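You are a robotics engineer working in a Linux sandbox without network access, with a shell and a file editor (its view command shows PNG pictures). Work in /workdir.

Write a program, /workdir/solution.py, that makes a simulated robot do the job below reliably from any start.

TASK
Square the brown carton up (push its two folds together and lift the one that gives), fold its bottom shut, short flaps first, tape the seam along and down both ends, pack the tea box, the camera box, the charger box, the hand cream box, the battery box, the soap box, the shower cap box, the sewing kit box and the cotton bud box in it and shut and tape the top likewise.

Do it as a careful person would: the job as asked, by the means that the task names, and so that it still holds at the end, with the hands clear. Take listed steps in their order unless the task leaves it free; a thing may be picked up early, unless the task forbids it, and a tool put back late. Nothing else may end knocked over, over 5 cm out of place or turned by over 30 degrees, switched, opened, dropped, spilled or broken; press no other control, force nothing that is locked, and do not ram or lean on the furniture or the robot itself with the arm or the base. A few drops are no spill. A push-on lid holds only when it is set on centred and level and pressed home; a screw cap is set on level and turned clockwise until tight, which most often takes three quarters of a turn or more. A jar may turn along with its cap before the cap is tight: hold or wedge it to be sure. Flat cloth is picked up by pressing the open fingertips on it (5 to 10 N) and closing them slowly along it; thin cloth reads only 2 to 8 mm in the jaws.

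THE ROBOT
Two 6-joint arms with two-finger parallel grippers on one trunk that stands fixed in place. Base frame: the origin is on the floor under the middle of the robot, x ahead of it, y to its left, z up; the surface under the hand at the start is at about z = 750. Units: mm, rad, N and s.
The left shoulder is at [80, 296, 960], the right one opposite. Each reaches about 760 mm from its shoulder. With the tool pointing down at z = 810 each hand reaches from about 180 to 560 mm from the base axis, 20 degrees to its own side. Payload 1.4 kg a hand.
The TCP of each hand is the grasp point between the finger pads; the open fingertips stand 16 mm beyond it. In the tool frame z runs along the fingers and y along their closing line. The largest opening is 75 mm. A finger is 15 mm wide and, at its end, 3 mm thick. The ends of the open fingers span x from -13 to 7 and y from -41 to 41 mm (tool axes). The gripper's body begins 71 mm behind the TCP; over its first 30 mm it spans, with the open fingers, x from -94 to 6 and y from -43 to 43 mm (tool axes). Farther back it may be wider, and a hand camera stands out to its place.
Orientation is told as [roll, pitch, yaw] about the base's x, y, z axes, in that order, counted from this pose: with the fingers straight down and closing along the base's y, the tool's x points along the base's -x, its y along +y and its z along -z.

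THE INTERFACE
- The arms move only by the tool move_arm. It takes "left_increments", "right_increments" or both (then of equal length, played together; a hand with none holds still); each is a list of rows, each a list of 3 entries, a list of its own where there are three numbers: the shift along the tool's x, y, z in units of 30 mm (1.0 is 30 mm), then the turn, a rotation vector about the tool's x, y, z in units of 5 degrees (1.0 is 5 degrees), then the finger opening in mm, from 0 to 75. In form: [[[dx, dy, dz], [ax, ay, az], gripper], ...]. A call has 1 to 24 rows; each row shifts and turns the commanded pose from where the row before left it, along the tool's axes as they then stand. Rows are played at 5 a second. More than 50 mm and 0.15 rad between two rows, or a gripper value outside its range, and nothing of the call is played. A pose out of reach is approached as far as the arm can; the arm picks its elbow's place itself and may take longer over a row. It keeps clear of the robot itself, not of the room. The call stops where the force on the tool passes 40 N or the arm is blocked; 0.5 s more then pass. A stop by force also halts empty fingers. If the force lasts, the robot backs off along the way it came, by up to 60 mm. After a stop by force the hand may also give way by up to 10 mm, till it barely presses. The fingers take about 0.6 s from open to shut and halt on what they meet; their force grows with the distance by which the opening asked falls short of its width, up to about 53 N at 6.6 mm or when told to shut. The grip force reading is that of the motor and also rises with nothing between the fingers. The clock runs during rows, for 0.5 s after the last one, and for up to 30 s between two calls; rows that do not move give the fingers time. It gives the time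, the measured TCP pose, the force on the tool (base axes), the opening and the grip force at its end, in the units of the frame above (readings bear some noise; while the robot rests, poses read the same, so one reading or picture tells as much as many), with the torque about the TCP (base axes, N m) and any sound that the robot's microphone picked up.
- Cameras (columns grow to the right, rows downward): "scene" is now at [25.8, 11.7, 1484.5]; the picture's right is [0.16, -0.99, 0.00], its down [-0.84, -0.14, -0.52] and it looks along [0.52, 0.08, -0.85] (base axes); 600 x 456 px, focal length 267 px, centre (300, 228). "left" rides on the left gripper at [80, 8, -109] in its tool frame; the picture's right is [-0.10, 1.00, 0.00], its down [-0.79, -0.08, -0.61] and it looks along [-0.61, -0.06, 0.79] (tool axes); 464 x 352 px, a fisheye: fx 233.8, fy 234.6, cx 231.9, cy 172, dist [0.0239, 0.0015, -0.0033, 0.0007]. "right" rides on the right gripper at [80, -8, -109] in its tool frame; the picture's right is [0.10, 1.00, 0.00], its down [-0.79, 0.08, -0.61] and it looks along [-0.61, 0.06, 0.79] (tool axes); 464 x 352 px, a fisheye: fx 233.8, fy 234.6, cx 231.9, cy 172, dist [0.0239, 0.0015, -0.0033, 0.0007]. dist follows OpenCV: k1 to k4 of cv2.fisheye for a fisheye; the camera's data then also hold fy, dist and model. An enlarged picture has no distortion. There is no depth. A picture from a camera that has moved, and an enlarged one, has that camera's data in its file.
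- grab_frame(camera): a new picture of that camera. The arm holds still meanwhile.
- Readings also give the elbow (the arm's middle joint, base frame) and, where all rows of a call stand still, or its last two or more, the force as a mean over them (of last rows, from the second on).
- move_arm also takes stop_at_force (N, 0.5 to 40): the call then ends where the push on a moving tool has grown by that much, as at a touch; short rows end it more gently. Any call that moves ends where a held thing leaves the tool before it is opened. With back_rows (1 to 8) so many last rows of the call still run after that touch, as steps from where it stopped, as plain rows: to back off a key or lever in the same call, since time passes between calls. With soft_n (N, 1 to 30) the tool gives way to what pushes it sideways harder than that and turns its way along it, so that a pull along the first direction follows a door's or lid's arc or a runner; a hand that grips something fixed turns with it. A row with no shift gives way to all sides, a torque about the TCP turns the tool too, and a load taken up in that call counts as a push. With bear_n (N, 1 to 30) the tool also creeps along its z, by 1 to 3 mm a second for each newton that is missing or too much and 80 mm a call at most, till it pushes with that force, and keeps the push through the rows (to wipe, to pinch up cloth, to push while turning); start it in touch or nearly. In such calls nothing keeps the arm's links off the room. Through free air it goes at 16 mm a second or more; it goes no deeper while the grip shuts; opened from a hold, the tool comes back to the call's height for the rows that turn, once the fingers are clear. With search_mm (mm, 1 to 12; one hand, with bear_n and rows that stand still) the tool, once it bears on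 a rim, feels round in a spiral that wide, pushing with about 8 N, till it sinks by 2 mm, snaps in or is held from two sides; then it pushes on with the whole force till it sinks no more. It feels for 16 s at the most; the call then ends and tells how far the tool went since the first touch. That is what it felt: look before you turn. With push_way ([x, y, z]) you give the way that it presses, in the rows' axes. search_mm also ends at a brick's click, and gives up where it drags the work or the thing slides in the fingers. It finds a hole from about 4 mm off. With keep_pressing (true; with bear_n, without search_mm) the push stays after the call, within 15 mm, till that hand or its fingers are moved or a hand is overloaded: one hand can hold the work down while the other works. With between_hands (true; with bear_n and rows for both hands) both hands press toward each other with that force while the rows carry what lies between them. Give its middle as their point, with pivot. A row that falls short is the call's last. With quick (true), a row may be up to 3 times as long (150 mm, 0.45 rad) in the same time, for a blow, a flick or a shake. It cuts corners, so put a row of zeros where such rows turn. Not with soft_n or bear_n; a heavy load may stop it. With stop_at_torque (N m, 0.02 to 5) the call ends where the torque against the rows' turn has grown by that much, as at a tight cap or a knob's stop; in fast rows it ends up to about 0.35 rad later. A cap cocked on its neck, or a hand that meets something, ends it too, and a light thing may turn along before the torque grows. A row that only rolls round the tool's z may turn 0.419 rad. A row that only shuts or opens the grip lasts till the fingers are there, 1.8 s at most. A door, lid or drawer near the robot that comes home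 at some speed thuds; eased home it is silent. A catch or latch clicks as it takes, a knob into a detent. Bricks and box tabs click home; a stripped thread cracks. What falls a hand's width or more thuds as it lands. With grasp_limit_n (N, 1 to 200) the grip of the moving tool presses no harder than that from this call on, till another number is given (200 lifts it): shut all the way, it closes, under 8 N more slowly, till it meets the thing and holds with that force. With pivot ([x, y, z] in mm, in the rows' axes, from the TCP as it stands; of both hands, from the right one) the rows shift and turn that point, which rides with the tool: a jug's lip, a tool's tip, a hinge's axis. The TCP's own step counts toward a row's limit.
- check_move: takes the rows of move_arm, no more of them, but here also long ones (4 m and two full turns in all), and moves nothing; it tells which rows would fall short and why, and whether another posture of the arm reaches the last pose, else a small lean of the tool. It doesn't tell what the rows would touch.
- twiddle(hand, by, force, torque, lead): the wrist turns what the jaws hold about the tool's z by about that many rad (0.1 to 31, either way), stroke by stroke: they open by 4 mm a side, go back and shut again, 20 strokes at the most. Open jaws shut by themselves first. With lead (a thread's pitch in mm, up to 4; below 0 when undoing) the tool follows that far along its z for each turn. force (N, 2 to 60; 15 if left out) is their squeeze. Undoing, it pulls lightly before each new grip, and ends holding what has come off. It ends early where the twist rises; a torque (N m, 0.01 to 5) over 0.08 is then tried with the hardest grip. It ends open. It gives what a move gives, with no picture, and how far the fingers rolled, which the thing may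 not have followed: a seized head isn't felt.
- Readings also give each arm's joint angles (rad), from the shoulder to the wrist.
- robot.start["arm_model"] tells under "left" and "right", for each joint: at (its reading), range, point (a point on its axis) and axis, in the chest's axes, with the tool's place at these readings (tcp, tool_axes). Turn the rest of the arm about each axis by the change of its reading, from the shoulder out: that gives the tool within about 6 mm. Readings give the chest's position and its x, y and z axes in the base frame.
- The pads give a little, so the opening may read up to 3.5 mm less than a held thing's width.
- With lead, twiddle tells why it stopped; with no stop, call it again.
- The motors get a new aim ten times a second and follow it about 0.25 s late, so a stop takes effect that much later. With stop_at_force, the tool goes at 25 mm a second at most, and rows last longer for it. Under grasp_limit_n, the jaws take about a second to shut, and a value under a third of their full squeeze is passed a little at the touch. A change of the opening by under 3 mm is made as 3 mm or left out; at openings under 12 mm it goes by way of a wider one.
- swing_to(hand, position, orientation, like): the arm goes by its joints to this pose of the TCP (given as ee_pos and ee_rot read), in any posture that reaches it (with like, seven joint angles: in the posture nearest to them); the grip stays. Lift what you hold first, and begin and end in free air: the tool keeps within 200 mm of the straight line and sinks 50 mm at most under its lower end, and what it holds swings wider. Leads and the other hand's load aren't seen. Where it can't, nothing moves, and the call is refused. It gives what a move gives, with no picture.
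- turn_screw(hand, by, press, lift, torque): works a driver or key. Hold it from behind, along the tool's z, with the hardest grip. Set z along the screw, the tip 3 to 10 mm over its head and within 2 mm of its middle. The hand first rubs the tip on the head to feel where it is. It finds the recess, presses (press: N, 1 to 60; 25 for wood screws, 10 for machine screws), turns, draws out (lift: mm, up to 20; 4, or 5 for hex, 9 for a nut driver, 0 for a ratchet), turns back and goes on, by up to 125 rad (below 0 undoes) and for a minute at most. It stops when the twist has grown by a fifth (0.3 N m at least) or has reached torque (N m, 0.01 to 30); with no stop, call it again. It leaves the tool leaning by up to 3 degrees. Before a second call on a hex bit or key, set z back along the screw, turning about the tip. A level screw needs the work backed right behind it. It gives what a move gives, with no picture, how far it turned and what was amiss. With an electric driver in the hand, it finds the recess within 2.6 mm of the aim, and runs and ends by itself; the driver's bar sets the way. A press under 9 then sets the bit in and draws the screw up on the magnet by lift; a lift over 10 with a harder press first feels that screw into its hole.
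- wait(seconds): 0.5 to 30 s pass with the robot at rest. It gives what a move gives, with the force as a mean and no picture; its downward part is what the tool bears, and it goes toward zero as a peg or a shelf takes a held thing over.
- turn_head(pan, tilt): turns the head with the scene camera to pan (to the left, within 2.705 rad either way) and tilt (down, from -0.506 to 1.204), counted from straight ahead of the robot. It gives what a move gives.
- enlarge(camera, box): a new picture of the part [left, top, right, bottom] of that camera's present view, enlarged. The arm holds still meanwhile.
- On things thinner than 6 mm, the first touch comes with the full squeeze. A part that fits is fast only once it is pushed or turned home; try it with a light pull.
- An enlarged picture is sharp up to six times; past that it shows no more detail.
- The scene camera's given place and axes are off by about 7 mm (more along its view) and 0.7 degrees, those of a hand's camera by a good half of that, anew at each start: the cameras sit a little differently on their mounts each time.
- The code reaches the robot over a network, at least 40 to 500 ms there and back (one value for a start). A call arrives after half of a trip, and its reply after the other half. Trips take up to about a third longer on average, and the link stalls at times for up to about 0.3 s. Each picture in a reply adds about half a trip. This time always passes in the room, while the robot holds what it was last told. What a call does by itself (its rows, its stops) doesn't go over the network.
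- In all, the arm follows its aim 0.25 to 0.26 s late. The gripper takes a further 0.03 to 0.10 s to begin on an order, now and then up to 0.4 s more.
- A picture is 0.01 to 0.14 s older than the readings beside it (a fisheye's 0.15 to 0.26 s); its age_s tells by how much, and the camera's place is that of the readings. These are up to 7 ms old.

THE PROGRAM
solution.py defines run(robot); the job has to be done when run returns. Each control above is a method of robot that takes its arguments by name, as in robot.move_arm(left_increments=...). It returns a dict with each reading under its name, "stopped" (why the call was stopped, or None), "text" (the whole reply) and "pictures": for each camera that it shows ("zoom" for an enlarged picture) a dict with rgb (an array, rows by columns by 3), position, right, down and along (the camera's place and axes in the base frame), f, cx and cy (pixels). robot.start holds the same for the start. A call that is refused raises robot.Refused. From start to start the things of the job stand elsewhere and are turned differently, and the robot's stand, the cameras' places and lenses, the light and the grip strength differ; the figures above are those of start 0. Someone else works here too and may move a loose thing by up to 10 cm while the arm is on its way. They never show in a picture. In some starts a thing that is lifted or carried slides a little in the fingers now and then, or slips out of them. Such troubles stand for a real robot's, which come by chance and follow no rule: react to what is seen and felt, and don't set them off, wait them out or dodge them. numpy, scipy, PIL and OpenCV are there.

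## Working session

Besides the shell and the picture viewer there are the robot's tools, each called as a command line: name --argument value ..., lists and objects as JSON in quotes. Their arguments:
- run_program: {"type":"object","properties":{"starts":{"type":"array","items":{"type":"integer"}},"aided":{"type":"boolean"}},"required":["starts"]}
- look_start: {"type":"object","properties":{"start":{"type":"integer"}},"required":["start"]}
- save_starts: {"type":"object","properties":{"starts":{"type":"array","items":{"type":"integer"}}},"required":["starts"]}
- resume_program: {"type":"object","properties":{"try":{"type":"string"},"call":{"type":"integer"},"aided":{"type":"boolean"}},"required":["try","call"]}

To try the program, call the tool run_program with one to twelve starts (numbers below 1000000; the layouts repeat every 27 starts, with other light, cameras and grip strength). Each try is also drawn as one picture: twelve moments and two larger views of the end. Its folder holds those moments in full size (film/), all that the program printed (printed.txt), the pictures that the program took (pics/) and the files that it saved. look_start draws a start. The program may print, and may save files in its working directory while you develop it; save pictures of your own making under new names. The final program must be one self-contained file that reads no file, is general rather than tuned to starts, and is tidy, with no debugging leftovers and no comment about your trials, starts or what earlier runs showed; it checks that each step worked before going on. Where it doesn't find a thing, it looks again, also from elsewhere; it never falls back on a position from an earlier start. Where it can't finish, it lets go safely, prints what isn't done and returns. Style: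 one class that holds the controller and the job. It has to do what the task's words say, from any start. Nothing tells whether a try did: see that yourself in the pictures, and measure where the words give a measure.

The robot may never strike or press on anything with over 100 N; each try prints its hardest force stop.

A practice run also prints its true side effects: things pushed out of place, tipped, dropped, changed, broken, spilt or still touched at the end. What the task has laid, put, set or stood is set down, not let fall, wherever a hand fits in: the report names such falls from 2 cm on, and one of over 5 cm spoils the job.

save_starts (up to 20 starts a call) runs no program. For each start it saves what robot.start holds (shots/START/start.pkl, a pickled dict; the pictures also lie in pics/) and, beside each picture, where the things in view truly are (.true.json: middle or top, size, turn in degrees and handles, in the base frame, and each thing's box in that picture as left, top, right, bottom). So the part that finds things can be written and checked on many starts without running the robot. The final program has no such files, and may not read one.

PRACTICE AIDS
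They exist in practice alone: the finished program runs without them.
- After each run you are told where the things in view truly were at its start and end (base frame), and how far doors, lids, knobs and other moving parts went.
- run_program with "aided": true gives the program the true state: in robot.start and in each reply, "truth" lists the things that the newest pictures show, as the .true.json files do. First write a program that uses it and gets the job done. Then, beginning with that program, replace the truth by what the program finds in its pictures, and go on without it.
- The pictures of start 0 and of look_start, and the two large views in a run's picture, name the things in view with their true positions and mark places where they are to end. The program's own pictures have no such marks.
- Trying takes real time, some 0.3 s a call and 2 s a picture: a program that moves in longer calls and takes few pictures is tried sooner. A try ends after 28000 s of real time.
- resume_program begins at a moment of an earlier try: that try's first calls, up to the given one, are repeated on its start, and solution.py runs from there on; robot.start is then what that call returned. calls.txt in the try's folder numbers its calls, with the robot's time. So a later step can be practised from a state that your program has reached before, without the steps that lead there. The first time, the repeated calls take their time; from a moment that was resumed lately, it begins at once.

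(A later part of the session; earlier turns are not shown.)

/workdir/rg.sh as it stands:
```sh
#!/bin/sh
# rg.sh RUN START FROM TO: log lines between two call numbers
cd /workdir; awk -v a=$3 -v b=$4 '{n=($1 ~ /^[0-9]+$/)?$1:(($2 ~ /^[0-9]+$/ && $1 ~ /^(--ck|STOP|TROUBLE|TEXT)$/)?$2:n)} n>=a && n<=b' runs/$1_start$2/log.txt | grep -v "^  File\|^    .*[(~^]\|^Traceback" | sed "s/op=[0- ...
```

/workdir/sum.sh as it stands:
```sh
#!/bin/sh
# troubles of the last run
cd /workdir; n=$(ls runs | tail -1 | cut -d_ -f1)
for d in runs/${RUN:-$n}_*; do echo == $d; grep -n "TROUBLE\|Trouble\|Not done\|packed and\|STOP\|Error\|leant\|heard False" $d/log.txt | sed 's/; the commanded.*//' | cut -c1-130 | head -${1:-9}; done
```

run_program --starts '[23,24,25,26,1026,1004,1005,1008,1010,1012]'

```text
start 23: the program ran to its end; ended at 1245 s after 668 calls; force stops 0; side effects: none; picture: runs/127_start23/film.png
truly, at the start (base frame, mm): brown carton middle [365.0, -62.0, 752.0], turned -86.0 degrees; tea box middle [263.0, 210.0, 773.0], turned 19.0 degrees; brown carton inside top [321.0, -65.0, 838.0], turned -86.0 degrees; camera box middle [354.0, 284.0, 772.0], turned -94.0 degrees; charger box middle [435.0, 162.0, 767.0], turned 4.0 degrees; hand cream box middle [285.0, 132.0, 768.0], turned -176.0 degrees; battery box middle [565.0, 28.0, 764.0], turned 29.0 degrees; soap box middle [557.0, 275.0, 762.0], turned -168.0 degrees; shower cap box middle [457.0, 301.0, 762.0], turned -171.0 degrees; sewing kit box middle [356.0, 389.0, 760.0], turned -2.0 degrees; cotton bud box middle [569.0, -251.0, 761.0], turned -42.0 degrees; brown carton left bottom flap middle [273.0, -33.0, 759.0], turned to 0.0 degrees (shut 90.0, open 0.0); brown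 carton front bottom flap middle [272.0, -68.0, 752.0], turned to 0.0 degrees (shut 90.0, open 0.0); brown carton left wall middle [363.0, -27.0, 759.0], turned to 2.0 degrees (shut 90.0, open 0.0); brown carton back bottom flap middle [283.0, -237.0, 762.0], turned to 0.0 degrees (shut 90.0, open 0.0); brown carton left top flap middle [453.0, -21.0, 759.0], turned to 0.0 degrees (shut 90.0, open 0.0)
truly, at the end (base frame, mm): brown carton middle [552.0, -143.0, 802.0], turned -74.0 degrees; camera box middle [516.0, -184.0, 779.0], turned -73.0 degrees; shower cap box middle [519.0, -174.0, 813.0], turned 105.0 degrees; cotton bud box middle [442.0, -194.0, 820.0], turned -72.0 degrees; brown carton back top flap middle [401.0, -192.0, 894.0], turned to 20.0 degrees (shut 90.0, open 0.0); brown carton right top flap middle [491.0, -245.0, 851.0], turned to 87.4 degrees (shut 90.0, open 0.0); brown carton back wall middle [387.0, -196.0, 802.0], turned to 91.8 degrees (shut 90.0, open 0.0); blue tape gun middle [393.0, -433.0, 779.0], turned -4.0 degrees; brown carton right wall middle [504.0, -286.0, 802.0], turned to 88.2 degrees (shut 90.0, open 0.0); brown carton left top flap middle [449.0, -93.0, 854.0], turned to 84.0 degrees (shut 90.0, open 0.0); brown carton front top flap middle [548.0, -144.0, 896.0], turned to 6.9 degrees (shut 90.0, open 0.0); brown carton right bottom flap middle [491.0, -245.0, 755.0], turned to 89.7 degrees (shut 90.0, open 0.0); brown carton left wall middle [436.0, -52.0, 802.0], turned to 88.2 degrees (shut 90.0, open 0.0)
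truly, parts that move: brown carton left bottom flap turns from 90 (shut) to 0 (open) degrees: 0 at the start, -2.8 to 105.9 on the way, 89.7 at the end; brown carton front bottom flap turns from 90 (shut) to 0 (open) degrees: 0 at the start, -1.5 to 90.2 on the way, 90 at the end; brown carton left wall turns from 90 (shut) to 0 (open) degrees: 2 at the start, 2 to 91 on the way, 88.2 at the end; brown carton back bottom flap turns from 90 (shut) to 0 (open) degrees: 0 at the start, -2 to 90.3 on the way, 90 at the end; brown carton left top flap turns from 90 (shut) to 0 (open) degrees: 0 at the start, -38.8 to 101.4 on the way, 84 at the end; brown carton back wall turns from 90 (shut) to 0 (open) degrees: 178 at the start, 57.6 to 178 on the way, 91.8 at the end; brown carton back top flap turns from 90 (shut) to 0 (open) degrees: 0 at the start, -10.7 to 53.4 on the way, 20 at the end; brown carton front top flap turns from 90 (shut) to 0 (open) degrees: 0 at the start, -8.5 to 83.1 on the way, 6.9 at the end

start 24: the program ran to its end; ended at 1131 s after 648 calls; force stops 0; side effects: none; picture: runs/127_start24/film.png
truly, at the start (base frame, mm): tea box middle [413.0, 332.0, 773.0], turned 5.0 degrees; brown carton inside top [393.0, 41.0, 838.0], turned -93.0 degrees; camera box middle [359.0, 435.0, 772.0], turned 169.0 degrees; charger box middle [443.0, 225.0, 767.0], turned -83.0 degrees; hand cream box middle [557.0, 316.0, 768.0], turned -51.0 degrees; battery box middle [664.0, 123.0, 764.0], turned 40.0 degrees; soap box middle [354.0, 220.0, 762.0], turned -152.0 degrees; shower cap box middle [543.0, 217.0, 762.0], turned -125.0 degrees; sewing kit box middle [630.0, 225.0, 760.0], turned -39.0 degrees; cotton bud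 box middle [670.0, 32.0, 761.0], turned 120.0 degrees; brown carton back bottom flap middle [336.0, -126.0, 762.0], turned to 0.0 degrees (shut 90.0, open 0.0); brown carton front bottom flap middle [344.0, 44.0, 752.0], turned to 0.0 degrees (shut 90.0, open 0.0); brown carton left bottom flap middle [350.0, 79.0, 759.0], turned to 0.0 degrees (shut 90.0, open 0.0); brown carton back wall middle [430.0, -130.0, 762.0], turned to 178.0 degrees (shut 90.0, open 0.0); brown carton left wall middle [440.0, 74.0, 759.0], turned to 2.0 degrees (shut 90.0, open 0.0); brown carton back top flap middle [524.0, -135.0, 762.0], turned to 0.0 degrees (shut 90.0, open 0.0)
truly, at the end (base frame, mm): brown carton middle [709.0, -123.0, 926.0], turned -74.0 degrees; tea box middle [703.0, -50.0, 825.0], turned -73.0 degrees; brown carton inside top [751.0, -111.0, 839.0], turned -74.0 degrees; charger box middle [744.0, -149.0, 778.0], turned -75.0 degrees; battery box middle [635.0, -63.0, 768.0], turned -118.0 degrees; soap box middle [684.0, -84.0, 776.0], turned 109.0 degrees; cotton bud box middle [692.0, -150.0, 774.0], turned 103.0 degrees; blue tape gun middle [518.0, -328.0, 779.0], turned 21.0 degrees; brown carton front top flap middle [619.0, -150.0, 925.0], turned to 1.4 degrees (shut 90.0, open 0.0); brown carton right top flap middle [663.0, -229.0, 839.0], turned to 51.2 degrees (shut 90.0, open 0.0)
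truly, parts that move: brown carton back bottom flap turns from 90 (shut) to 0 (open) degrees: 0 at the start, -1.5 to 90.3 on the way, 90.1 at the end; brown carton front bottom flap turns from 90 (shut) to 0 (open) degrees: 0 at the start, -3.9 to 90.3 on the way, 89.9 at the end; brown carton left bottom flap turns from 90 (shut) to 0 (open) degrees: 0 at the start, -2.7 to 90 on the way, 89.7 at the end; brown carton back wall turns from 90 (shut) to 0 (open) degrees: 178 at the start, 58.6 to 178 on the way, 91.9 at the end; brown carton left wall turns from 90 (shut) to 0 (open) degrees: 2 at the start, 2 to 97.2 on the way, 89.1 at the end; brown carton back top flap turns from 90 (shut) to 0 (open) degrees: 0 at the start, -8.3 to 4.1 on the way, -0.3 at the end; brown carton left top flap turns from 90 (shut) to 0 (open) degrees: 0 at the start, -39.1 to 79.4 on the way, 45.5 at the end; brown carton front top flap turns from 90 (shut) to 0 (open) degrees: 0 at the start, -4.5 to 10.1 on the way, 1.4 at the end

start 25: the program ran to its end; ended at 1448 s after 673 calls; force stops 0; side effects: none; picture: runs/127_start25/film.png
truly, at the start (base frame, mm): brown carton middle [330.0, 36.0, 752.0], turned -92.0 degrees; tea box middle [360.0, 404.0, 773.0], turned 20.0 degrees; brown carton inside top [285.0, 37.0, 838.0], turned -92.0 degrees; camera box middle [540.0, 139.0, 772.0], turned 159.0 degrees; charger box middle [299.0, 236.0, 767.0], turned 112.0 degrees; hand cream box middle [437.0, 200.0, 768.0], turned -50.0 degrees; battery box middle [600.0, -40.0, 764.0], turned 23.0 degrees; soap box middle [502.0, 405.0, 762.0], turned -55.0 degrees; shower cap box middle [542.0, 232.0, 762.0], turned -24.0 degrees; sewing kit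 box middle [462.0, 317.0, 760.0], turned -41.0 degrees; cotton bud box middle [544.0, -159.0, 761.0], turned 104.0 degrees; brown carton back bottom flap middle [231.0, -131.0, 762.0], turned to 0.0 degrees (shut 90.0, open 0.0); brown carton back wall middle [325.0, -134.0, 762.0], turned to 178.0 degrees (shut 90.0, open 0.0); brown carton front bottom flap middle [236.0, 38.0, 752.0], turned to 0.0 degrees (shut 90.0, open 0.0); brown carton left bottom flap middle [241.0, 73.0, 759.0], turned to 0.0 degrees (shut 90.0, open 0.0); brown carton left wall middle [331.0, 71.0, 759.0], turned to 2.0 degrees (shut 90.0, open 0.0)
truly, at the end (base frame, mm): brown carton middle [518.0, -73.0, 802.0], turned -59.0 degrees; cotton bud box middle [438.0, -180.0, 822.0], turned -60.0 degrees; blue tape gun middle [391.0, -339.0, 779.0], turned 14.0 degrees; brown carton back top flap middle [408.0, -143.0, 853.0], turned to 90.2 degrees (shut 90.0, open 0.0); brown carton right top flap middle [485.0, -187.0, 849.0], turned to 90.0 degrees (shut 90.0, open 0.0); brown carton back wall middle [371.0, -166.0, 802.0], turned to 90.9 degrees (shut 90.0, open 0.0); brown carton right wall middle [508.0, -224.0, 802.0], turned to 89.1 degrees (shut 90.0, open 0.0); brown carton front top flap middle [481.0, -96.0, 853.0], turned to 90.3 degrees (shut 90.0, open 0.0); brown carton left top flap middle [404.0, -52.0, 849.0], turned to 90.0 degrees (shut 90.0, open 0.0); brown carton left wall middle [381.0, -16.0, 802.0], turned to 89.1 degrees (shut 90.0, open 0.0); brown carton front bottom flap middle [481.0, -96.0, 752.0], turned to 90.0 degrees (shut 90.0, open 0.0); brown carton left bottom flap middle [404.0, -52.0, 755.0], turned to 89.7 degrees (shut 90.0, open 0.0)
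truly, parts that move: brown carton back bottom flap turns from 90 (shut) to 0 (open) degrees: 0 at the start, -2.6 to 90.3 on the way, 90 at the end; brown carton back wall turns from 90 (shut) to 0 (open) degrees: 178 at the start, 56.4 to 178 on the way, 90.9 at the end; brown carton front bottom flap turns from 90 (shut) to 0 (open) degrees: 0 at the start, -2.6 to 90 on the way, 90 at the end; brown carton left bottom flap turns from 90 (shut) to 0 (open) degrees: 0 at the start, -3.3 to 90 on the way, 89.7 at the end; brown carton left wall turns from 90 (shut) to 0 (open) degrees: 2 at the start, 2 to 93.4 on the way, 89.1 at the end; brown carton back top flap turns from 90 (shut) to 0 (open) degrees: 0 at the start, -7.8 to 90.3 on the way, 90.2 at the end; brown carton left top flap turns from 90 (shut) to 0 (open) degrees: 0 at the start, -43.9 to 90 on the way, 90 at the end; brown carton front top flap turns from 90 (shut) to 0 (open) degrees: 0 at the start, -2.1 to 90.3 on the way, 90.3 at the end

start 26: the program ran to its end; ended at 599 s after 376 calls; force stops 0; side effects: none; picture: runs/127_start26/film.png
truly, at the start (base frame, mm): tea box middle [594.0, 316.0, 773.0], turned -145.0 degrees; brown carton inside top [448.0, -106.0, 838.0], turned -85.0 degrees; camera box middle [490.0, 210.0, 772.0], turned -94.0 degrees; charger box middle [465.0, 292.0, 767.0], turned -3.0 degrees; hand cream box middle [517.0, 127.0, 768.0], turned 164.0 degrees; battery box middle [672.0, 154.0, 764.0], turned -59.0 degrees; soap box middle [418.0, 131.0, 762.0], turned 0.0 degrees; shower cap box middle [706.0, -89.0, 762.0], turned -38.0 degrees; sewing kit box middle [613.0, 62.0, 760.0], turned -128.0 degrees; cotton bud box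 middle [713.0, -225.0, 761.0], turned 88.0 degrees; brown carton left bottom flap middle [400.0, -75.0, 759.0], turned to 0.0 degrees (shut 90.0, open 0.0); brown carton front bottom flap middle [399.0, -111.0, 752.0], turned to 0.0 degrees (shut 90.0, open 0.0); brown carton left wall middle [490.0, -67.0, 759.0], turned to 2.0 degrees (shut 90.0, open 0.0); brown carton back bottom flap middle [414.0, -280.0, 762.0], turned to 0.0 degrees (shut 90.0, open 0.0); brown carton back wall middle [508.0, -272.0, 762.0], turned to 178.0 degrees (shut 90.0, open 0.0); brown carton left top flap middle [579.0, -59.0, 759.0], turned to 0.0 degrees (shut 90.0, open 0.0)
truly, at the end (base frame, mm): brown carton middle [470.0, 70.0, 764.0], turned -108.0 degrees; tea box middle [594.0, 316.0, 773.0], turned -145.0 degrees; brown carton inside top [427.0, 76.0, 851.0], turned -108.0 degrees; camera box middle [515.0, 388.0, 772.0], turned -169.0 degrees; charger box middle [465.0, 292.0, 767.0], turned -3.0 degrees; hand cream box middle [423.0, 377.0, 768.0], turned -172.0 degrees; battery box middle [651.0, 213.0, 764.0], turned -94.0 degrees; soap box middle [393.0, 231.0, 762.0], turned -26.0 degrees; shower cap box middle [394.0, 314.0, 762.0], turned 2.0 degrees; sewing kit box middle [543.0, 236.0, 760.0], turned 169.0 degrees; brown carton left bottom flap middle [423.0, 168.0, 859.0], turned to 45.0 degrees (shut 90.0, open 0.0); brown carton back bottom flap middle [378.0, 75.0, 939.0], turned to -0.9 degrees (shut 90.0, open 0.0); brown carton left wall middle [506.0, 173.0, 861.0], turned to 87.1 degrees (shut 90.0, open 0.0); brown carton back wall middle [467.0, 46.0, 936.0], turned to 92.9 degrees (shut 90.0, open 0.0); brown carton right wall middle [431.0,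 -57.0, 839.0], turned to 87.1 degrees (shut 90.0, open 0.0); brown carton front bottom flap middle [381.0, 99.0, 766.0], turned to 0.3 degrees (shut 90.0, open 0.0)
truly, parts that move: brown carton left bottom flap turns from 90 (shut) to 0 (open) degrees: 0 at the start, -2.9 to 78.6 on the way, 45 at the end; brown carton front bottom flap turns from 90 (shut) to 0 (open) degrees: 0 at the start, -1.5 to 0.6 on the way, 0.3 at the end; brown carton left wall turns from 90 (shut) to 0 (open) degrees: 2 at the start, 2 to 122.4 on the way, 87.1 at the end; brown carton back bottom flap turns from 90 (shut) to 0 (open) degrees: 0 at the start, -7.4 to 7.8 on the way, -0.9 at the end; brown carton back wall turns from 90 (shut) to 0 (open) degrees: 178 at the start, 57.6 to 178 on the way, 92.9 at the end; brown carton left top flap turns from 90 (shut) to 0 (open) degrees: 0 at the start, 0 to 1.5 on the way, 1.5 at the end; brown carton back top flap turns from 90 (shut) to 0 (open) degrees: 0 at the start, 0 to 0.3 on the way, 0.2 at the end; brown carton front top flap turns from 90 (shut) to 0 (open) degrees: 0 at the start, 0 to 0 on the way, 0 at the end

start 1026: the program ran to its end; ended at 1295 s after 695 calls; force stops 0; side effects: none; picture: runs/127_start1026/film.png
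truly, at the start (base frame, mm): brown carton middle [375.0, -38.0, 752.0], turned -78.0 degrees; tea box middle [364.0, 145.0, 773.0], turned -100.0 degrees; brown carton inside top [331.0, -47.0, 838.0], turned -78.0 degrees; camera box middle [471.0, 197.0, 772.0], turned -64.0 degrees; charger box middle [549.0, 112.0, 767.0], turned 169.0 degrees; hand cream box middle [350.0, 265.0, 768.0], turned 124.0 degrees; battery box middle [645.0, 132.0, 764.0], turned 36.0 degrees; soap box middle [647.0, 230.0, 762.0], turned 177.0 degrees; shower cap box middle [362.0, 346.0, 762.0], turned -168.0 degrees; sewing kit box middle [495.0, 290.0, 760.0], turned 75.0 degrees; cotton bud box middle [628.0, -119.0, 761.0], turned -148.0 degrees; brown carton left bottom flap middle [279.0, -22.0, 759.0], turned to 0.0 degrees (shut 90.0, open 0.0); brown carton front bottom flap middle [283.0, -57.0, 752.0], turned to 0.0 degrees (shut 90.0, open 0.0); brown carton left wall middle [367.0, -4.0, 759.0], turned to 2.0 degrees (shut 90.0, open 0.0); brown carton back bottom flap middle [317.0, -223.0, 762.0], turned to 0.0 degrees (shut 90.0, open 0.0); brown carton back wall middle [409.0, -204.0, 762.0], turned to 178.0 degrees (shut 90.0, open 0.0)
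truly, at the end (base frame, mm): brown carton middle [529.0, -124.0, 802.0], turned -60.0 degrees; cotton bud box middle [433.0, -211.0, 821.0], turned 121.0 degrees; brown carton back top flap middle [419.0, -195.0, 853.0], turned to 90.2 degrees (shut 90.0, open 0.0); brown carton back wall middle [382.0, -217.0, 802.0], turned to 91.7 degrees (shut 90.0, open 0.0); brown carton right top flap middle [494.0, -239.0, 849.0], turned to 90.0 degrees (shut 90.0, open 0.0); brown carton left top flap middle [416.0, -102.0, 849.0], turned to 90.0 degrees (shut 90.0, open 0.0); brown carton right wall middle [517.0, -276.0, 802.0], turned to 88.3 degrees (shut 90.0, open 0.0); brown carton front top flap middle [491.0, -146.0, 853.0], turned to 90.3 degrees (shut 90.0, open 0.0); brown carton left wall middle [393.0, -66.0, 802.0], turned to 88.3 degrees (shut 90.0, open 0.0); blue tape gun middle [553.0, -357.0, 779.0], turned 1.0 degrees
truly, parts that move: brown carton left bottom flap turns from 90 (shut) to 0 (open) degrees: 0 at the start, -2.5 to 98.8 on the way, 89.7 at the end; brown carton front bottom flap turns from 90 (shut) to 0 (open) degrees: 0 at the start, -2.2 to 90.3 on the way, 90 at the end; brown carton left wall turns from 90 (shut) to 0 (open) degrees: 2 at the start, 2 to 93.6 on the way, 88.3 at the end; brown carton back bottom flap turns from 90 (shut) to 0 (open) degrees: 0 at the start, -1.5 to 90.3 on the way, 90 at the end; brown carton back wall turns from 90 (shut) to 0 (open) degrees: 178 at the start, 60.5 to 178 on the way, 91.7 at the end; brown carton back top flap turns from 90 (shut) to 0 (open) degrees: 0 at the start, -9.3 to 90.3 on the way, 90.2 at the end; brown carton left top flap turns from 90 (shut) to 0 (open) degrees: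 0 at the start, -38.5 to 92.3 on the way, 90 at the end; brown carton front top flap turns from 90 (shut) to 0 (open) degrees: 0 at the start, -1.3 to 90.3 on the way, 90.3 at the end

start 1004: the program ran to its end; ended at 748 s after 411 calls; force stops 0; side effects: none; picture: runs/127_start1004/film.png
truly, at the start (base frame, mm): tea box middle [450.0, 295.0, 773.0], turned 16.0 degrees; brown carton inside top [475.0, -110.0, 838.0], turned -90.0 degrees; camera box middle [707.0, 6.0, 772.0], turned 1.0 degrees; charger box middle [509.0, 62.0, 767.0], turned 10.0 degrees; hand cream box middle [760.0, 132.0, 768.0], turned 138.0 degrees; battery box middle [719.0, -132.0, 764.0], turned 14.0 degrees; soap box middle [669.0, 229.0, 762.0], turned 69.0 degrees; shower cap box middle [549.0, 205.0, 762.0], turned 172.0 degrees; sewing kit box middle [412.0, 80.0, 760.0], turned 104.0 degrees; cotton bud box middle [737.0, -273.0, 761.0], turned -125.0 degrees; brown carton front bottom flap middle [426.0, -110.0, 752.0], turned to 0.0 degrees (shut 90.0, open 0.0); brown carton left bottom flap middle [430.0, -75.0, 759.0], turned to 0.0 degrees (shut 90.0, open 0.0); brown carton back bottom flap middle [426.0, -280.0, 762.0], turned to 0.0 degrees (shut 90.0, open 0.0); brown carton left wall middle [520.0, -75.0, 759.0], turned to 2.0 degrees (shut 90.0, open 0.0); brown carton back wall middle [520.0, -280.0, 762.0], turned to 178.0 degrees (shut 90.0, open 0.0); brown carton left top flap middle [610.0, -75.0, 759.0], turned to 0.0 degrees (shut 90.0, open 0.0)
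truly, at the end (base frame, mm): brown carton middle [589.0, -136.0, 752.0], turned -78.0 degrees; tea box middle [450.0, 295.0, 773.0], turned 16.0 degrees; brown carton inside top [546.0, -145.0, 839.0], turned -78.0 degrees; camera box middle [673.0, 381.0, 772.0], turned 8.0 degrees; charger box middle [581.0, 303.0, 767.0], turned 1.0 degrees; hand cream box middle [657.0, 173.0, 768.0], turned 169.0 degrees; battery box middle [402.0, 382.0, 764.0], turned 74.0 degrees; soap box middle [673.0, 272.0, 762.0], turned 89.0 degrees; shower cap box middle [549.0, 205.0, 762.0], turned 172.0 degrees; sewing kit box middle [574.0, 387.0, 760.0], turned -169.0 degrees; cotton bud box middle [499.0, 367.0, 761.0], turned -155.0 degrees; brown carton back bottom flap middle [500.0, -163.0, 928.0], turned to -2.6 degrees (shut 90.0, open 0.0); brown carton right bottom flap middle [549.0, -231.0, 841.0], turned to 73.3 degrees (shut 90.0, open 0.0); brown carton back wall middle [592.0, -144.0, 926.0], turned to 93.0 degrees (shut 90.0, open 0.0); brown carton right wall middle [615.0, -259.0, 839.0], turned to 87.0 degrees (shut 90.0, open 0.0); blue tape gun middle [522.0, -457.0, 779.0], turned 2.0 degrees
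truly, parts that move: brown carton front bottom flap turns from 90 (shut) to 0 (open) degrees: 0 at the start, -3.1 to 0 on the way, -1 at the end; brown carton left bottom flap turns from 90 (shut) to 0 (open) degrees: 0 at the start, -1.9 to 108.2 on the way, 63.2 at the end; brown carton back bottom flap turns from 90 (shut) to 0 (open) degrees: 0 at the start, -15.3 to 38.4 on the way, -2.6 at the end; brown carton left wall turns from 90 (shut) to 0 (open) degrees: 2 at the start, 2 to 92.4 on the way, 87 at the end; brown carton back wall turns from 90 (shut) to 0 (open) degrees: 178 at the start, 61.2 to 178 on the way, 93 at the end; brown carton left top flap turns from 90 (shut) to 0 (open) degrees: 0 at the start, 0 to 1.4 on the way, 1.4 at the end; brown carton back top flap turns from 90 (shut) to 0 (open) degrees: 0 at the start, 0 to 0.4 on the way, 0 at the end; brown carton front top flap turns from 90 (shut) to 0 (open) degrees: 0 at the start, 0 to 0 on the way, 0 at the end

start 1005: the program ran to its end; ended at 1709 s after 1119 calls; force stops 0; side effects: none; picture: runs/127_start1005/film.png
truly, at the start (base frame, mm): brown carton middle [481.0, -19.0, 752.0], turned -75.0 degrees; tea box middle [408.0, 187.0, 773.0], turned -88.0 degrees; brown carton inside top [438.0, -30.0, 838.0], turned -75.0 degrees; camera box middle [494.0, 248.0, 772.0], turned 115.0 degrees; charger box middle [591.0, 389.0, 767.0], turned -106.0 degrees; hand cream box middle [679.0, 227.0, 768.0], turned -80.0 degrees; battery box middle [754.0, 67.0, 764.0], turned 21.0 degrees; soap box middle [476.0, 374.0, 762.0], turned -136.0 degrees; shower cap box middle [659.0, 105.0, 762.0], turned 69.0 degrees; sewing kit box middle [587.0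, 192.0, 760.0], turned 10.0 degrees; cotton bud box middle [718.0, -39.0, 761.0], turned -66.0 degrees; brown carton left bottom flap middle [385.0, -7.0, 759.0], turned to 0.0 degrees (shut 90.0, open 0.0); brown carton front bottom flap middle [390.0, -42.0, 752.0], turned to 0.0 degrees (shut 90.0, open 0.0); brown carton back bottom flap middle [433.0, -207.0, 762.0], turned to 0.0 degrees (shut 90.0, open 0.0); brown carton left wall middle [472.0, 15.0, 759.0], turned to 2.0 degrees (shut 90.0, open 0.0); brown carton back wall middle [524.0, -183.0, 762.0], turned to 178.0 degrees (shut 90.0, open 0.0)
truly, at the end (base frame, mm): brown carton middle [504.0, -16.0, 803.0], turned -90.0 degrees; tea box middle [451.0, 34.0, 781.0], turned -89.0 degrees; camera box middle [457.0, -51.0, 780.0], turned 93.0 degrees; charger box middle [384.0, -58.0, 775.0], turned 91.0 degrees; battery box middle [451.0, 34.0, 818.0], turned -90.0 degrees; soap box middle [382.0, 26.0, 805.0], turned 92.0 degrees; shower cap box middle [454.0, -46.0, 814.0], turned -87.0 degrees; sewing kit box middle [380.0, -47.0, 800.0], turned -88.0 degrees; cotton bud box middle [547.0, 416.0, 784.0], turned -48.0 degrees; brown carton right top flap middle [418.0, -167.0, 884.0], turned to -36.9 degrees (shut 90.0, open 0.0); brown carton left top flap middle [416.0, 128.0, 884.0], turned to -36.4 degrees (shut 90.0, open 0.0); brown carton right wall middle [417.0, -141.0, 803.0], turned to 88.1 degrees (shut 90.0, open 0.0); brown carton back top flap middle [331.0, -22.0, 896.0], turned to 1.2 degrees (shut 90.0, open 0.0); brown carton left wall middle [417.0, 103.0, 803.0], turned to 88.1 degrees (shut 90.0, open 0.0); brown carton right bottom flap middle [416.0, -98.0, 756.0], turned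 to 89.8 degrees (shut 90.0, open 0.0); brown carton back wall middle [331.0, -22.0, 802.0], turned to 91.9 degrees (shut 90.0, open 0.0)
truly, parts that move: brown carton left bottom flap turns from 90 (shut) to 0 (open) degrees: 0 at the start, -2.5 to 90 on the way, 89.8 at the end; brown carton front bottom flap turns from 90 (shut) to 0 (open) degrees: 0 at the start, -4.1 to 89.8 on the way, 89.8 at the end; brown carton back bottom flap turns from 90 (shut) to 0 (open) degrees: 0 at the start, -1.5 to 90.3 on the way, 90.1 at the end; brown carton left wall turns from 90 (shut) to 0 (open) degrees: 2 at the start, 2 to 117.2 on the way, 88.1 at the end; brown carton back wall turns from 90 (shut) to 0 (open) degrees: 178 at the start, 62.8 to 178 on the way, 91.9 at the end; brown carton left top flap turns from 90 (shut) to 0 (open) degrees: 0 at the start, -40.3 to 2.3 on the way, -36.4 at the end; brown carton front top flap turns from 90 (shut) to 0 (open) degrees: 0 at the start, -1 to 1.1 on the way, 0.7 at the end; brown carton back top flap turns from 90 (shut) to 0 (open) degrees: 0 at the start, 0 to 1.3 on the way, 1.2 at the end

start 1008: the program ran to its end; ended at 1414 s after 674 calls; force stops 0; side effects: none; picture: runs/127_start1008/film.png
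truly, at the start (base frame, mm): tea box middle [588.0, 198.0, 773.0], turned -50.0 degrees; brown carton inside top [375.0, -10.0, 838.0], turned -90.0 degrees; camera box middle [323.0, 307.0, 772.0], turned -158.0 degrees; charger box middle [486.0, 357.0, 767.0], turned -8.0 degrees; hand cream box middle [483.0, 153.0, 768.0], turned -87.0 degrees; battery box middle [618.0, 22.0, 764.0], turned -7.0 degrees; soap box middle [413.0, 247.0, 762.0], turned -106.0 degrees; shower cap box middle [615.0, 120.0, 762.0], turned 176.0 degrees; sewing kit box middle [577.0, 310.0, 760.0], turned -114.0 degrees; cotton bud box middle [613.0, -201.0, 761.0], turned -121.0 degrees; brown carton front bottom flap middle [326.0, -10.0, 752.0], turned to 0.0 degrees (shut 90.0, open 0.0); brown carton left bottom flap middle [330.0, 25.0, 759.0], turned to 0.0 degrees (shut 90.0, open 0.0); brown carton back bottom flap middle [326.0, -180.0, 762.0], turned to 0.0 degrees (shut 90.0, open 0.0); brown carton left wall middle [420.0, 25.0, 759.0], turned to 2.0 degrees (shut 90.0, open 0.0); brown carton back wall middle [420.0, -180.0, 762.0], turned to 178.0 degrees (shut 90.0, open 0.0); brown carton left top flap middle [510.0, 25.0, 759.0], turned to 0.0 degrees (shut 90.0, open 0.0)
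truly, at the end (base frame, mm): brown carton middle [563.0, -128.0, 802.0], turned -59.0 degrees; cotton bud box middle [468.0, -207.0, 821.0], turned 121.0 degrees; brown carton back top flap middle [451.0, -196.0, 853.0], turned to 89.8 degrees (shut 90.0, open 0.0); brown carton back wall middle [414.0, -218.0, 802.0], turned to 89.8 degrees (shut 90.0, open 0.0); brown carton right top flap middle [529.0, -240.0, 849.0], turned to 90.0 degrees (shut 90.0, open 0.0); blue tape gun middle [446.0, -415.0, 779.0], turned 3.0 degrees; brown carton left top flap middle [447.0, -106.0, 849.0], turned to 90.0 degrees (shut 90.0, open 0.0); brown carton front top flap middle [526.0, -151.0, 853.0], turned to 90.3 degrees (shut 90.0, open 0.0); brown carton right wall middle [551.0, -277.0, 802.0], turned to 90.2 degrees (shut 90.0, open 0.0); brown carton left wall middle [425.0, -69.0, 802.0], turned to 90.2 degrees (shut 90.0, open 0.0)
truly, parts that move: brown carton front bottom flap turns from 90 (shut) to 0 (open) degrees: 0 at the start, -2.8 to 89.9 on the way, 89.9 at the end; brown carton left bottom flap turns from 90 (shut) to 0 (open) degrees: 0 at the start, -2.3 to 90 on the way, 89.7 at the end; brown carton back bottom flap turns from 90 (shut) to 0 (open) degrees: 0 at the start, -1.5 to 90.3 on the way, 90 at the end; brown carton left wall turns from 90 (shut) to 0 (open) degrees: 2 at the start, 2 to 94.2 on the way, 90.2 at the end; brown carton back wall turns from 90 (shut) to 0 (open) degrees: 178 at the start, 56.3 to 178 on the way, 89.8 at the end; brown carton left top flap turns from 90 (shut) to 0 (open) degrees: 0 at the start, -39.4 to 90 on the way, 90 at the end; brown carton back top flap turns from 90 (shut) to 0 (open) degrees: 0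 at the start, -7.4 to 89.9 on the way, 89.8 at the end; brown carton front top flap turns from 90 (shut) to 0 (open) degrees: 0 at the start, -1.7 to 90.3 on the way, 90.3 at the end

start 1010: the program ran to its end; ended at 1378 s after 693 calls; force stops 0; side effects: none; picture: runs/127_start1010/film.png
truly, at the start (base frame, mm): brown carton middle [410.0, -70.0, 752.0], turned -86.0 degrees; tea box middle [294.0, 290.0, 773.0], turned -95.0 degrees; brown carton inside top [366.0, -74.0, 838.0], turned -86.0 degrees; camera box middle [530.0, 272.0, 772.0], turned -121.0 degrees; charger box middle [417.0, 328.0, 767.0], turned -171.0 degrees; hand cream box middle [410.0, 152.0, 768.0], turned -94.0 degrees; battery box middle [641.0, -91.0, 764.0], turned 34.0 degrees; soap box middle [292.0, 92.0, 762.0], turned -94.0 degrees; shower cap box middle [646.0, 127.0, 762.0], turned -14.0 degrees; sewing kit box middle [595.0, 21.0, 760.0], turned -11.0 degrees; cotton bud box middle [624.0, -186.0, 761.0], turned -172.0 degrees; brown carton left bottom flap middle [318.0, -42.0, 759.0], turned to 0.0 degrees (shut 90.0, open 0.0); brown carton left wall middle [408.0, -35.0, 759.0], turned to 2.0 degrees (shut 90.0, open 0.0); brown carton back bottom flap middle [329.0, -247.0, 762.0], turned to 0.0 degrees (shut 90.0, open 0.0); brown carton front bottom flap middle [317.0, -77.0, 752.0], turned to 0.0 degrees (shut 90.0, open 0.0); brown carton left top flap middle [497.0, -29.0, 759.0], turned to 0.0 degrees (shut 90.0, open 0.0)
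truly, at the end (base frame, mm): brown carton middle [547.0, -130.0, 802.0], turned -62.0 degrees; cotton bud box middle [449.0, -211.0, 821.0], turned 114.0 degrees; brown carton back top flap middle [431.0, -189.0, 853.0], turned to 90.0 degrees (shut 90.0, open 0.0); brown carton back wall middle [392.0, -209.0, 802.0], turned to 89.1 degrees (shut 90.0, open 0.0); brown carton right top flap middle [507.0, -239.0, 849.0], turned to 90.0 degrees (shut 90.0, open 0.0); brown carton right wall middle [527.0, -278.0, 802.0], turned to 90.9 degrees (shut 90.0, open 0.0); brown carton left top flap middle [432.0, -101.0, 849.0], turned to 90.0 degrees (shut 90.0, open 0.0); brown carton front top flap middle [509.0, -151.0, 853.0], turned to 90.3 degrees (shut 90.0, open 0.0); brown carton left wall middle [413.0, -62.0, 802.0], turned to 90.9 degrees (shut 90.0, open 0.0); blue tape gun middle [552.0, -477.0, 779.0], turned -9.0 degrees
truly, parts that move: brown carton left bottom flap turns from 90 (shut) to 0 (open) degrees: 0 at the start, -3.1 to 90 on the way, 89.7 at the end; brown carton left wall turns from 90 (shut) to 0 (open) degrees: 2 at the start, 2 to 117.6 on the way, 90.9 at the end; brown carton back bottom flap turns from 90 (shut) to 0 (open) degrees: 0 at the start, -1.5 to 90.3 on the way, 90 at the end; brown carton front bottom flap turns from 90 (shut) to 0 (open) degrees: 0 at the start, -1.5 to 90.3 on the way, 90 at the end; brown carton left top flap turns from 90 (shut) to 0 (open) degrees: 0 at the start, -41.4 to 90.9 on the way, 90 at the end; brown carton back wall turns from 90 (shut) to 0 (open) degrees: 178 at the start, 62.4 to 178 on the way, 89.1 at the end; brown carton back top flap turns from 90 (shut) to 0 (open) degrees: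 0 at the start, -8.9 to 90.1 on the way, 90 at the end; brown carton front top flap turns from 90 (shut) to 0 (open) degrees: 0 at the start, -2.6 to 90.3 on the way, 90.3 at the end

start 1012: the program ran to its end; ended at 1553 s after 915 calls; force stops 0; side effects: none; picture: runs/127_start1012/film.png
truly, at the start (base frame, mm): brown carton middle [466.0, -101.0, 752.0], turned -86.0 degrees; tea box middle [410.0, 145.0, 773.0], turned 170.0 degrees; brown carton inside top [422.0, -104.0, 838.0], turned -86.0 degrees; camera box middle [523.0, 260.0, 772.0], turned 47.0 degrees; charger box middle [503.0, 86.0, 767.0], turned -92.0 degrees; hand cream box middle [716.0, -38.0, 768.0], turned -68.0 degrees; battery box middle [712.0, -209.0, 764.0], turned 175.0 degrees; soap box middle [703.0, 85.0, 762.0], turned 47.0 degrees; shower cap box middle [744.0, 204.0, 762.0], turned 67.0 degrees; sewing kit box middle [611.0, 91.0, 760.0], turned -8.0 degrees; cotton bud box middle [692.0, -333.0, 761.0], turned -129.0 degrees; brown carton front bottom flap middle [372.0, -107.0, 752.0], turned to 0.0 degrees (shut 90.0, open 0.0); brown carton left bottom flap middle [374.0, -72.0, 759.0], turned to 0.0 degrees (shut 90.0, open 0.0); brown carton back bottom flap middle [384.0, -277.0, 762.0], turned to 0.0 degrees (shut 90.0, open 0.0); brown carton left wall middle [464.0, -66.0, 759.0], turned to 2.0 degrees (shut 90.0, open 0.0); brown carton back wall middle [477.0, -270.0, 762.0], turned to 178.0 degrees (shut 90.0, open 0.0)
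truly, at the end (base frame, mm): brown carton middle [543.0, -129.0, 802.0], turned -60.0 degrees; cotton bud box middle [448.0, -207.0, 821.0], turned 120.0 degrees; brown carton back top flap middle [430.0, -193.0, 853.0], turned to 89.9 degrees (shut 90.0, open 0.0); brown carton back wall middle [392.0, -215.0, 802.0], turned to 89.6 degrees (shut 90.0, open 0.0); brown carton right top flap middle [508.0, -240.0, 849.0], turned to 90.0 degrees (shut 90.0, open 0.0); brown carton left top flap middle [428.0, -104.0, 849.0], turned to 90.0 degrees (shut 90.0, open 0.0); brown carton right wall middle [529.0, -277.0, 802.0], turned to 90.4 degrees (shut 90.0, open 0.0); brown carton front top flap middle [506.0, -150.0, 853.0], turned to 90.3 degrees (shut 90.0, open 0.0); brown carton left wall middle [406.0, -67.0, 802.0], turned to 90.4 degrees (shut 90.0, open 0.0); blue tape gun middle [584.0, -531.0, 779.0], turned -21.0 degrees
truly, parts that move: brown carton front bottom flap turns from 90 (shut) to 0 (open) degrees: 0 at the start, -2.4 to 90.2 on the way, 90 at the end; brown carton left bottom flap turns from 90 (shut) to 0 (open) degrees: 0 at the start, -2.2 to 93 on the way, 89.7 at the end; brown carton back bottom flap turns from 90 (shut) to 0 (open) degrees: 0 at the start, -1.5 to 90.3 on the way, 90 at the end; brown carton left wall turns from 90 (shut) to 0 (open) degrees: 2 at the start, 2 to 92.3 on the way, 90.4 at the end; brown carton back wall turns from 90 (shut) to 0 (open) degrees: 178 at the start, 60.5 to 178 on the way, 89.6 at the end; brown carton back top flap turns from 90 (shut) to 0 (open) degrees: 0 at the start, -10.2 to 89.9 on the way, 89.9 at the end; brown carton left top flap turns from 90 (shut) to 0 (open) degrees: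 0 at the start, -39.4 to 92.4 on the way, 90 at the end; brown carton front top flap turns from 90 (shut) to 0 (open) degrees: 0 at the start, -0.9 to 90.3 on the way, 90.3 at the end
```

```bash
cd /workdir; RUN=127 ./sum.sh 10 | cut -c1-200; grep -h lifted runs/127_*/log.txt | tr '\n' ' '
```

```text
== runs/127_start1004
54:TEXT 333 the right forearm leant on something, up to 13 N
55:TEXT 334 the right forearm leant on something, up to 23 N
60:TROUBLE 339 <lambda>:2171 close:1684 fold_long_flaps:1496 fold_back_flap:1464 check_folds:1422
61:Trouble: the left flap is not shut
63:TROUBLE 352 <lambda>:2171 close:1676 erect:1313 stand_up:1283 check_pinch:1270
64:Trouble: the left hand does not hold its flap
66:TROUBLE 364 <lambda>:2171 close:1676 erect:1313 stand_up:1283 check_pinch:1270
67:Trouble: the left hand does not hold its flap
69:TROUBLE 377 <lambda>:2171 close:1676 erect:1313 stand_up:1283 check_pinch:1270
70:Trouble: the left hand does not hold its flap
== runs/127_start1005
85:TEXT 425 the right forearm leant on something, up to 7 N
88:TROUBLE 429 <lambda>:2171 close:1684 fold_long_flaps:1496 fold_back_flap:1464 check_folds:1422
89:Trouble: the back flap is not shut
171:TROUBLE 863 pack:2128
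172:Trouble: cannot pack the cotton bud box
187:TROUBLE 933 pack:2128
188:Trouble: cannot pack the cotton bud box
205:TROUBLE 1018 pack:2128
206:Trouble: cannot pack the cotton bud box
220:TROUBLE 1098 pack:2128
== runs/127_start1008
36:TROUBLE 210 <lambda>:2171 close:1684 fold_long_flaps:1496 fold_back_flap:1464 check_folds:1422
37:Trouble: the back flap is not shut
135:The carton is packed and taped.
== runs/127_start1010
133:The carton is packed and taped.
== runs/127_start1012
52:TEXT 338 the right forearm leant on something, up to 8 N
57:TROUBLE 344 <lambda>:2171 close:1684 fold_long_flaps:1496 fold_back_flap:1463 see_standing:921 see_carton:913
58:Trouble: cannot make out the carton
168:The carton is packed and taped.
== runs/127_start1026
43:TROUBLE 215 <lambda>:2171 close:1684 fold_long_flaps:1496 fold_back_flap:1463 see_standing:921 see_carton:913
44:Trouble: cannot make out the carton
140:The carton is packed and taped.
== runs/127_start23
106:TROUBLE 561 <lambda>:2174 close:1684 fold_long_flaps:1497 fold_front_flap:1478 check_folds:1422
107:Trouble: the back flap is not shut
111:TROUBLE 583 <lambda>:2174 close:1684 fold_long_flaps:1497 fold_front_flap:1478 check_folds:1422
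112:Trouble: the back flap is not shut
117:TROUBLE 612 <lambda>:2174 close:1684 fold_long_flaps:1497 fold_front_flap:1478 check_folds:1422
118:Trouble: the back flap is not shut
124:TROUBLE 646 <lambda>:2174 close:1684 fold_long_flaps:1503 check_folds:1422
125:Trouble: the front flap is not shut
128:Not done: shutting and taping the top.
== runs/127_start24
35:TROUBLE 170 <lambda>:2171 close:1684 fold_long_flaps:1496 fold_back_flap:1464 check_folds:1422
36:Trouble: the front flap is not shut
109:TEXT 564 the right forearm leant on something, up to 8 N
110:TEXT 566 the right forearm leant on something, up to 7 N
114:TEXT 580 the right forearm leant on something, up to 25 N
119:TROUBLE 586 <lambda>:2174 close:1684 fold_long_flaps:1496 fold_back_flap:1463 see_standing:921 see_carton:913
120:Trouble: cannot make out the carton
124:TROUBLE 600 <lambda>:2174 close:1681 haul:1661 check_pinch:1270
125:Trouble: the right hand does not hold its flap
129:TROUBLE 613 <lambda>:2174 close:1681 haul:1661 check_pinch:1270
== runs/127_start25
39:TEXT 212 the right forearm leant on something, up to 7 N
40:TEXT 213 the right forearm leant on something, up to 4 N
44:TROUBLE 218 <lambda>:2171 close:1684 fold_long_flaps:1496 fold_back_flap:1464 check_folds:1422
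45:Trouble: the back flap is not shut
137:The carton is packed and taped.
== runs/127_start26
54:TEXT 308 the right forearm leant on something, up to 22 N
59:TROUBLE 314 <lambda>:2171 close:1684 fold_long_flaps:1496 fold_back_flap:1463 see_standing:921 see_carton:913
60:Trouble: cannot make out the carton
63:TROUBLE 327 <lambda>:2171 close:1676 erect:1313 stand_up:1283 check_pinch:1270
64:Trouble: the left hand does not hold its flap
66:TROUBLE 340 <lambda>:2171 close:1676 erect:1313 stand_up:1283 check_pinch:1270
67:Trouble: the left hand does not hold its flap
69:TROUBLE 354 <lambda>:2171 close:1676 erect:1313 stand_up:1283 check_pinch:1270
70:Trouble: the left hand does not hold its flap
73:Not done: shutting and taping the bottom, turning the carton over, packing the boxes, shutting and taping the top.
281 lifted 0.44 373 lifted 0.85 155 lifted 0.61 191 lifted 0.67 285 lifted 0.44 158 lifted 0.67 139 lifted 1.00 111 lifted 0.44 158 lifted 1.00 254 lifted 0.67 
```

```bash
cd /workdir && ./rg.sh 127 1004 318 345 | cut -c1-170; echo; ./rg.sh 127 26 295 320 | cut -c1-170; echo; ./rg.sh 127 1008 190 240 | cut -c1-170; echo; ./rg.sh 127 24 150 200 | cut -c1-170;  echo; ./rg.sh 127 24 520 600 | cut -c1-170; echo;  ./rg.sh 127 23 500 650 | cut -c1-170
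```

```text
323 carton 463 -134 11 87 45 50 -1 1 S q=0.96 
328 carton 470 -170 11 89 85 85 0 2 S q=0.85 
--ck 328 short t 583.4
TEXT 333 the right forearm leant on something, up to 13 N
TEXT 334 the right forearm leant on something, up to 23 N
336 carton 551 -133 12 78 -12 40 0 0 S q=0.66 
337 carton 555 -119 3 90 10 13 1 2 S q=0.63 
338 carton 571 -122 4 94 79 79 -5 11 S q=0.57 
339 carton 555 -118 3 90 12 12 -1 2 S q=0.63 
TROUBLE 339 <lambda>:2171 close:1684 fold_long_flaps:1496 fold_back_flap:1464 check_folds:1422
Trouble: the left flap is not shut

298 carton 465 -122 20 87 42 50 -2 2 S q=0.90 
303 carton 473 -155 21 88 77 85 -3 3 S q=0.93 
--ck 303 short t 471.2
TEXT 308 the right forearm leant on something, up to 22 N
311 carton 550 -123 23 91 88 88 82 20 S q=0.00 
312 carton 559 -83 4 92 88 88 14 15 S q=0.00 
313 carton 549 -84 10 87 57 80 3 56 S q=0.00 
314 carton 549 -122 18 94 88 86 84 24 S q=0.00 
TROUBLE 314 <lambda>:2171 close:1684 fold_long_flaps:1496 fold_back_flap:1463 see_standing:921 see_carton:913
Trouble: cannot make out the carton

197 carton 466 -128 14 87 51 50 0 1 S q=0.94 
202 carton 473 -155 16 88 85 85 1 0 S q=0.94 
--ck 202 short t 394.1
210 carton 487 -193 17 88 84 84 88 38 S q=0.67 
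TROUBLE 210 <lambda>:2171 close:1684 fold_long_flaps:1496 fold_back_flap:1464 check_folds:1422
Trouble: the back flap is not shut
219 carton 495 -112 41 89 84 84 1 29 S q=0.94 
220 carton 495 -112 41 89 84 85 1 29 S q=0.95 
227 carton 486 -112 15 88 88 84 3 29 S q=0.93 
234 carton 484 -113 15 87 88 88 2 73 S q=0.83 
240 carton 482 -109 15 90 90 90 2 92 S q=0.88 

156 carton 467 -118 14 88 55 50 2 0 S q=0.70 
161 carton 471 -146 13 89 85 85 -1 0 S q=0.87 
--ck 161 short t 265.6
169 carton 488 -172 22 80 88 88 74 51 S q=0.66 
170 carton 476 -172 23 85 95 83 -23 91 S q=0.71 
TROUBLE 170 <lambda>:2171 close:1684 fold_long_flaps:1496 fold_back_flap:1464 check_folds:1422
Trouble: the front flap is not shut
180 carton 480 -129 28 89 83 83 -1 28 S q=0.91 
187 carton 466 -114 12 90 80 80 1 29 S q=0.88 
194 carton 465 -116 11 88 88 88 0 72 S q=0.86 
200 carton 462 -109 11 93 90 90 0 92 S q=0.85 

530 carton 408 -27 0 90 -37 -37 3 -2 S q=0.89 
--ck 530 packed t 907.2
538 carton 409 -26 2 90 -37 -36 -4 -2 S q=0.88 
545 carton 511 -147 7 90 0 0 -2 -5 S q=0.90 
--ck 545 moved t 937.9
553 carton 516 -132 7 90 4 4 2 -4 S q=0.83 
561 carton 515 -134 7 90 6 5 -2 -5 S q=0.89 
--ck 561 creased2 t 969.4
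TEXT 564 the right forearm leant on something, up to 8 N
TEXT 566 the right forearm leant on something, up to 7 N
569 carton 515 -134 7 90 55 50 -2 0 S q=0.79 
575 carton 521 -170 8 90 85 85 -3 0 S q=0.80 
--ck 575 short2 t 992.5
TEXT 580 the right forearm leant on something, up to 25 N
583 carton 661 -212 32 90 79 84 -4 63 S q=0.00 
584 carton 660 -211 31 90 82 83 20 61 S q=0.00 
585 carton 697 -213 15 90 80 67 -15 81 S q=0.00 
586 carton 680 -213 19 90 80 80 -2 76 S q=0.00 
TROUBLE 586 <lambda>:2174 close:1684 fold_long_flaps:1496 fold_back_flap:1463 see_standing:921 see_carton:913
Trouble: cannot make out the carton
596 carton 629 -146 19 90 4 2 0 -6 S q=0.61 
597 carton 629 -146 19 90 1 2 0 -6 S q=0.60 
598 carton 629 -146 19 90 4 2 -1 -6 S q=0.61 
TROUBLE 600 <lambda>:2174 close:1681 haul:1661 check_pinch:1270
Trouble: the right hand does not hold its flap

504 carton 410 -23 3 90 -32 -33 4 -1 S q=0.91 
--ck 504 packed t 921.4
512 carton 405 -22 4 90 -32 -33 -3 -2 S q=0.91 
517 carton 512 -138 6 90 0 0 -4 -2 S q=0.90 
--ck 517 moved t 952.9
525 carton 515 -134 6 90 4 7 -3 -2 S q=0.87 
533 carton 510 -139 6 90 10 7 8 -2 S q=0.85 
--ck 533 creased2 t 986.9
542 carton 511 -140 6 90 55 50 -1 0 S q=0.90 
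547 carton 512 -168 7 90 85 85 -1 4 S q=0.88 
--ck 547 short2 t 1011.1
555 carton 513 -171 6 90 78 80 -2 71 S q=0.90 
561 carton 514 -164 10 90 87 88 -5 40 S q=0.92 
TROUBLE 561 <lambda>:2174 close:1684 fold_long_flaps:1497 fold_front_flap:1478 check_folds:1422
Trouble: the back flap is not shut
570 carton 520 -168 11 90 84 83 -4 41 S q=0.94 
577 carton 521 -170 12 90 79 85 -3 71 S q=0.90 
583 carton 522 -159 15 90 89 88 -5 44 S q=0.87 
TROUBLE 583 <lambda>:2174 close:1684 fold_long_flaps:1497 fold_front_flap:1478 check_folds:1422
Trouble: the back flap is not shut
592 carton 526 -163 18 90 90 82 -2 41 S q=0.95 
599 carton 511 -152 7 90 84 82 -3 41 S q=0.93 
606 carton 511 -154 7 90 80 80 -2 71 S q=0.88 
612 carton 513 -141 10 90 87 88 -3 44 S q=0.89 
TROUBLE 612 <lambda>:2174 close:1684 fold_long_flaps:1497 fold_front_flap:1478 check_folds:1422
Trouble: the back flap is not shut
621 carton 519 -144 13 90 84 83 -1 42 S q=0.93 
628 carton 519 -146 13 90 77 86 -2 72 S q=0.90 
634 carton 493 -126 35 90 91 90 -3 95 S q=0.84 
641 carton 471 -169 17 90 88 88 23 70 S q=0.87 
646 carton 471 -170 17 90 88 87 23 7 S q=0.87 
TROUBLE 646 <lambda>:2174 close:1684 fold_long_flaps:1503 check_folds:1422
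Trouble: the front flap is not shut
```

```bash
cd /workdir && python3 dev/off.py 127 t1004:323 t1004:328 t1008:202 t1008:210 t23:555 t23:561; for s in 14 16 17 21; do grep -B2 -E "ck [0-9]+ short" runs/122_start$s/log.txt | grep -v "^--$" | cut -c1-60 | tr '\n' '|'; grep -B1 -E "ck [0-9]+ creased" runs/122_start$s/log.txt | grep carton | cut -c1-30| tr '\n' '|'; echo; done
```

```text
--ck 235 creased t 385.9|242 carton 479 -148 16 89 87 85 0 0 S q=0.92 |--ck 242 short t 400.2|--ck 619 creased2 t 1075.2|628 carton 516 -167 7 90 85 85 6 -2 S q=0.85 |--ck 628 short2 t 1090.7|235 carton 475 -123 13 86 20 2|619 carton 513 -135 6 90 15 6 |
--ck 239 creased t 395.8|248 carton 460 -145 15 88 85 85 -2 2 S q=0.83 |--ck 248 short t 411.7|--ck 595 creased2 t 1047.4|604 carton 509 -179 9 90 85 85 2 -2 S q=0.84 |--ck 604 short2 t 1063.5|239 carton 455 -127 15 85 20 2|595 carton 507 -149 6 90 27 6 |
--ck 194 creased t 344.9|203 carton 467 -127 15 88 81 85 2 -6 S q=0.93 |--ck 203 short t 361.3|194 carton 462 -121 16 84 20 2|
--ck 183 creased t 302.1|192 carton 497 -144 25 88 84 85 0 0 S q=0.90 |--ck 192 short t 317.8|--ck 611 creased2 t 1087.4|620 carton 520 -170 10 90 85 85 0 -1 S q=0.93 |--ck 620 short2 t 1103.0|183 carton 485 -114 22 83 20 2|611 carton 512 -139 8 90 18 7 |
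```

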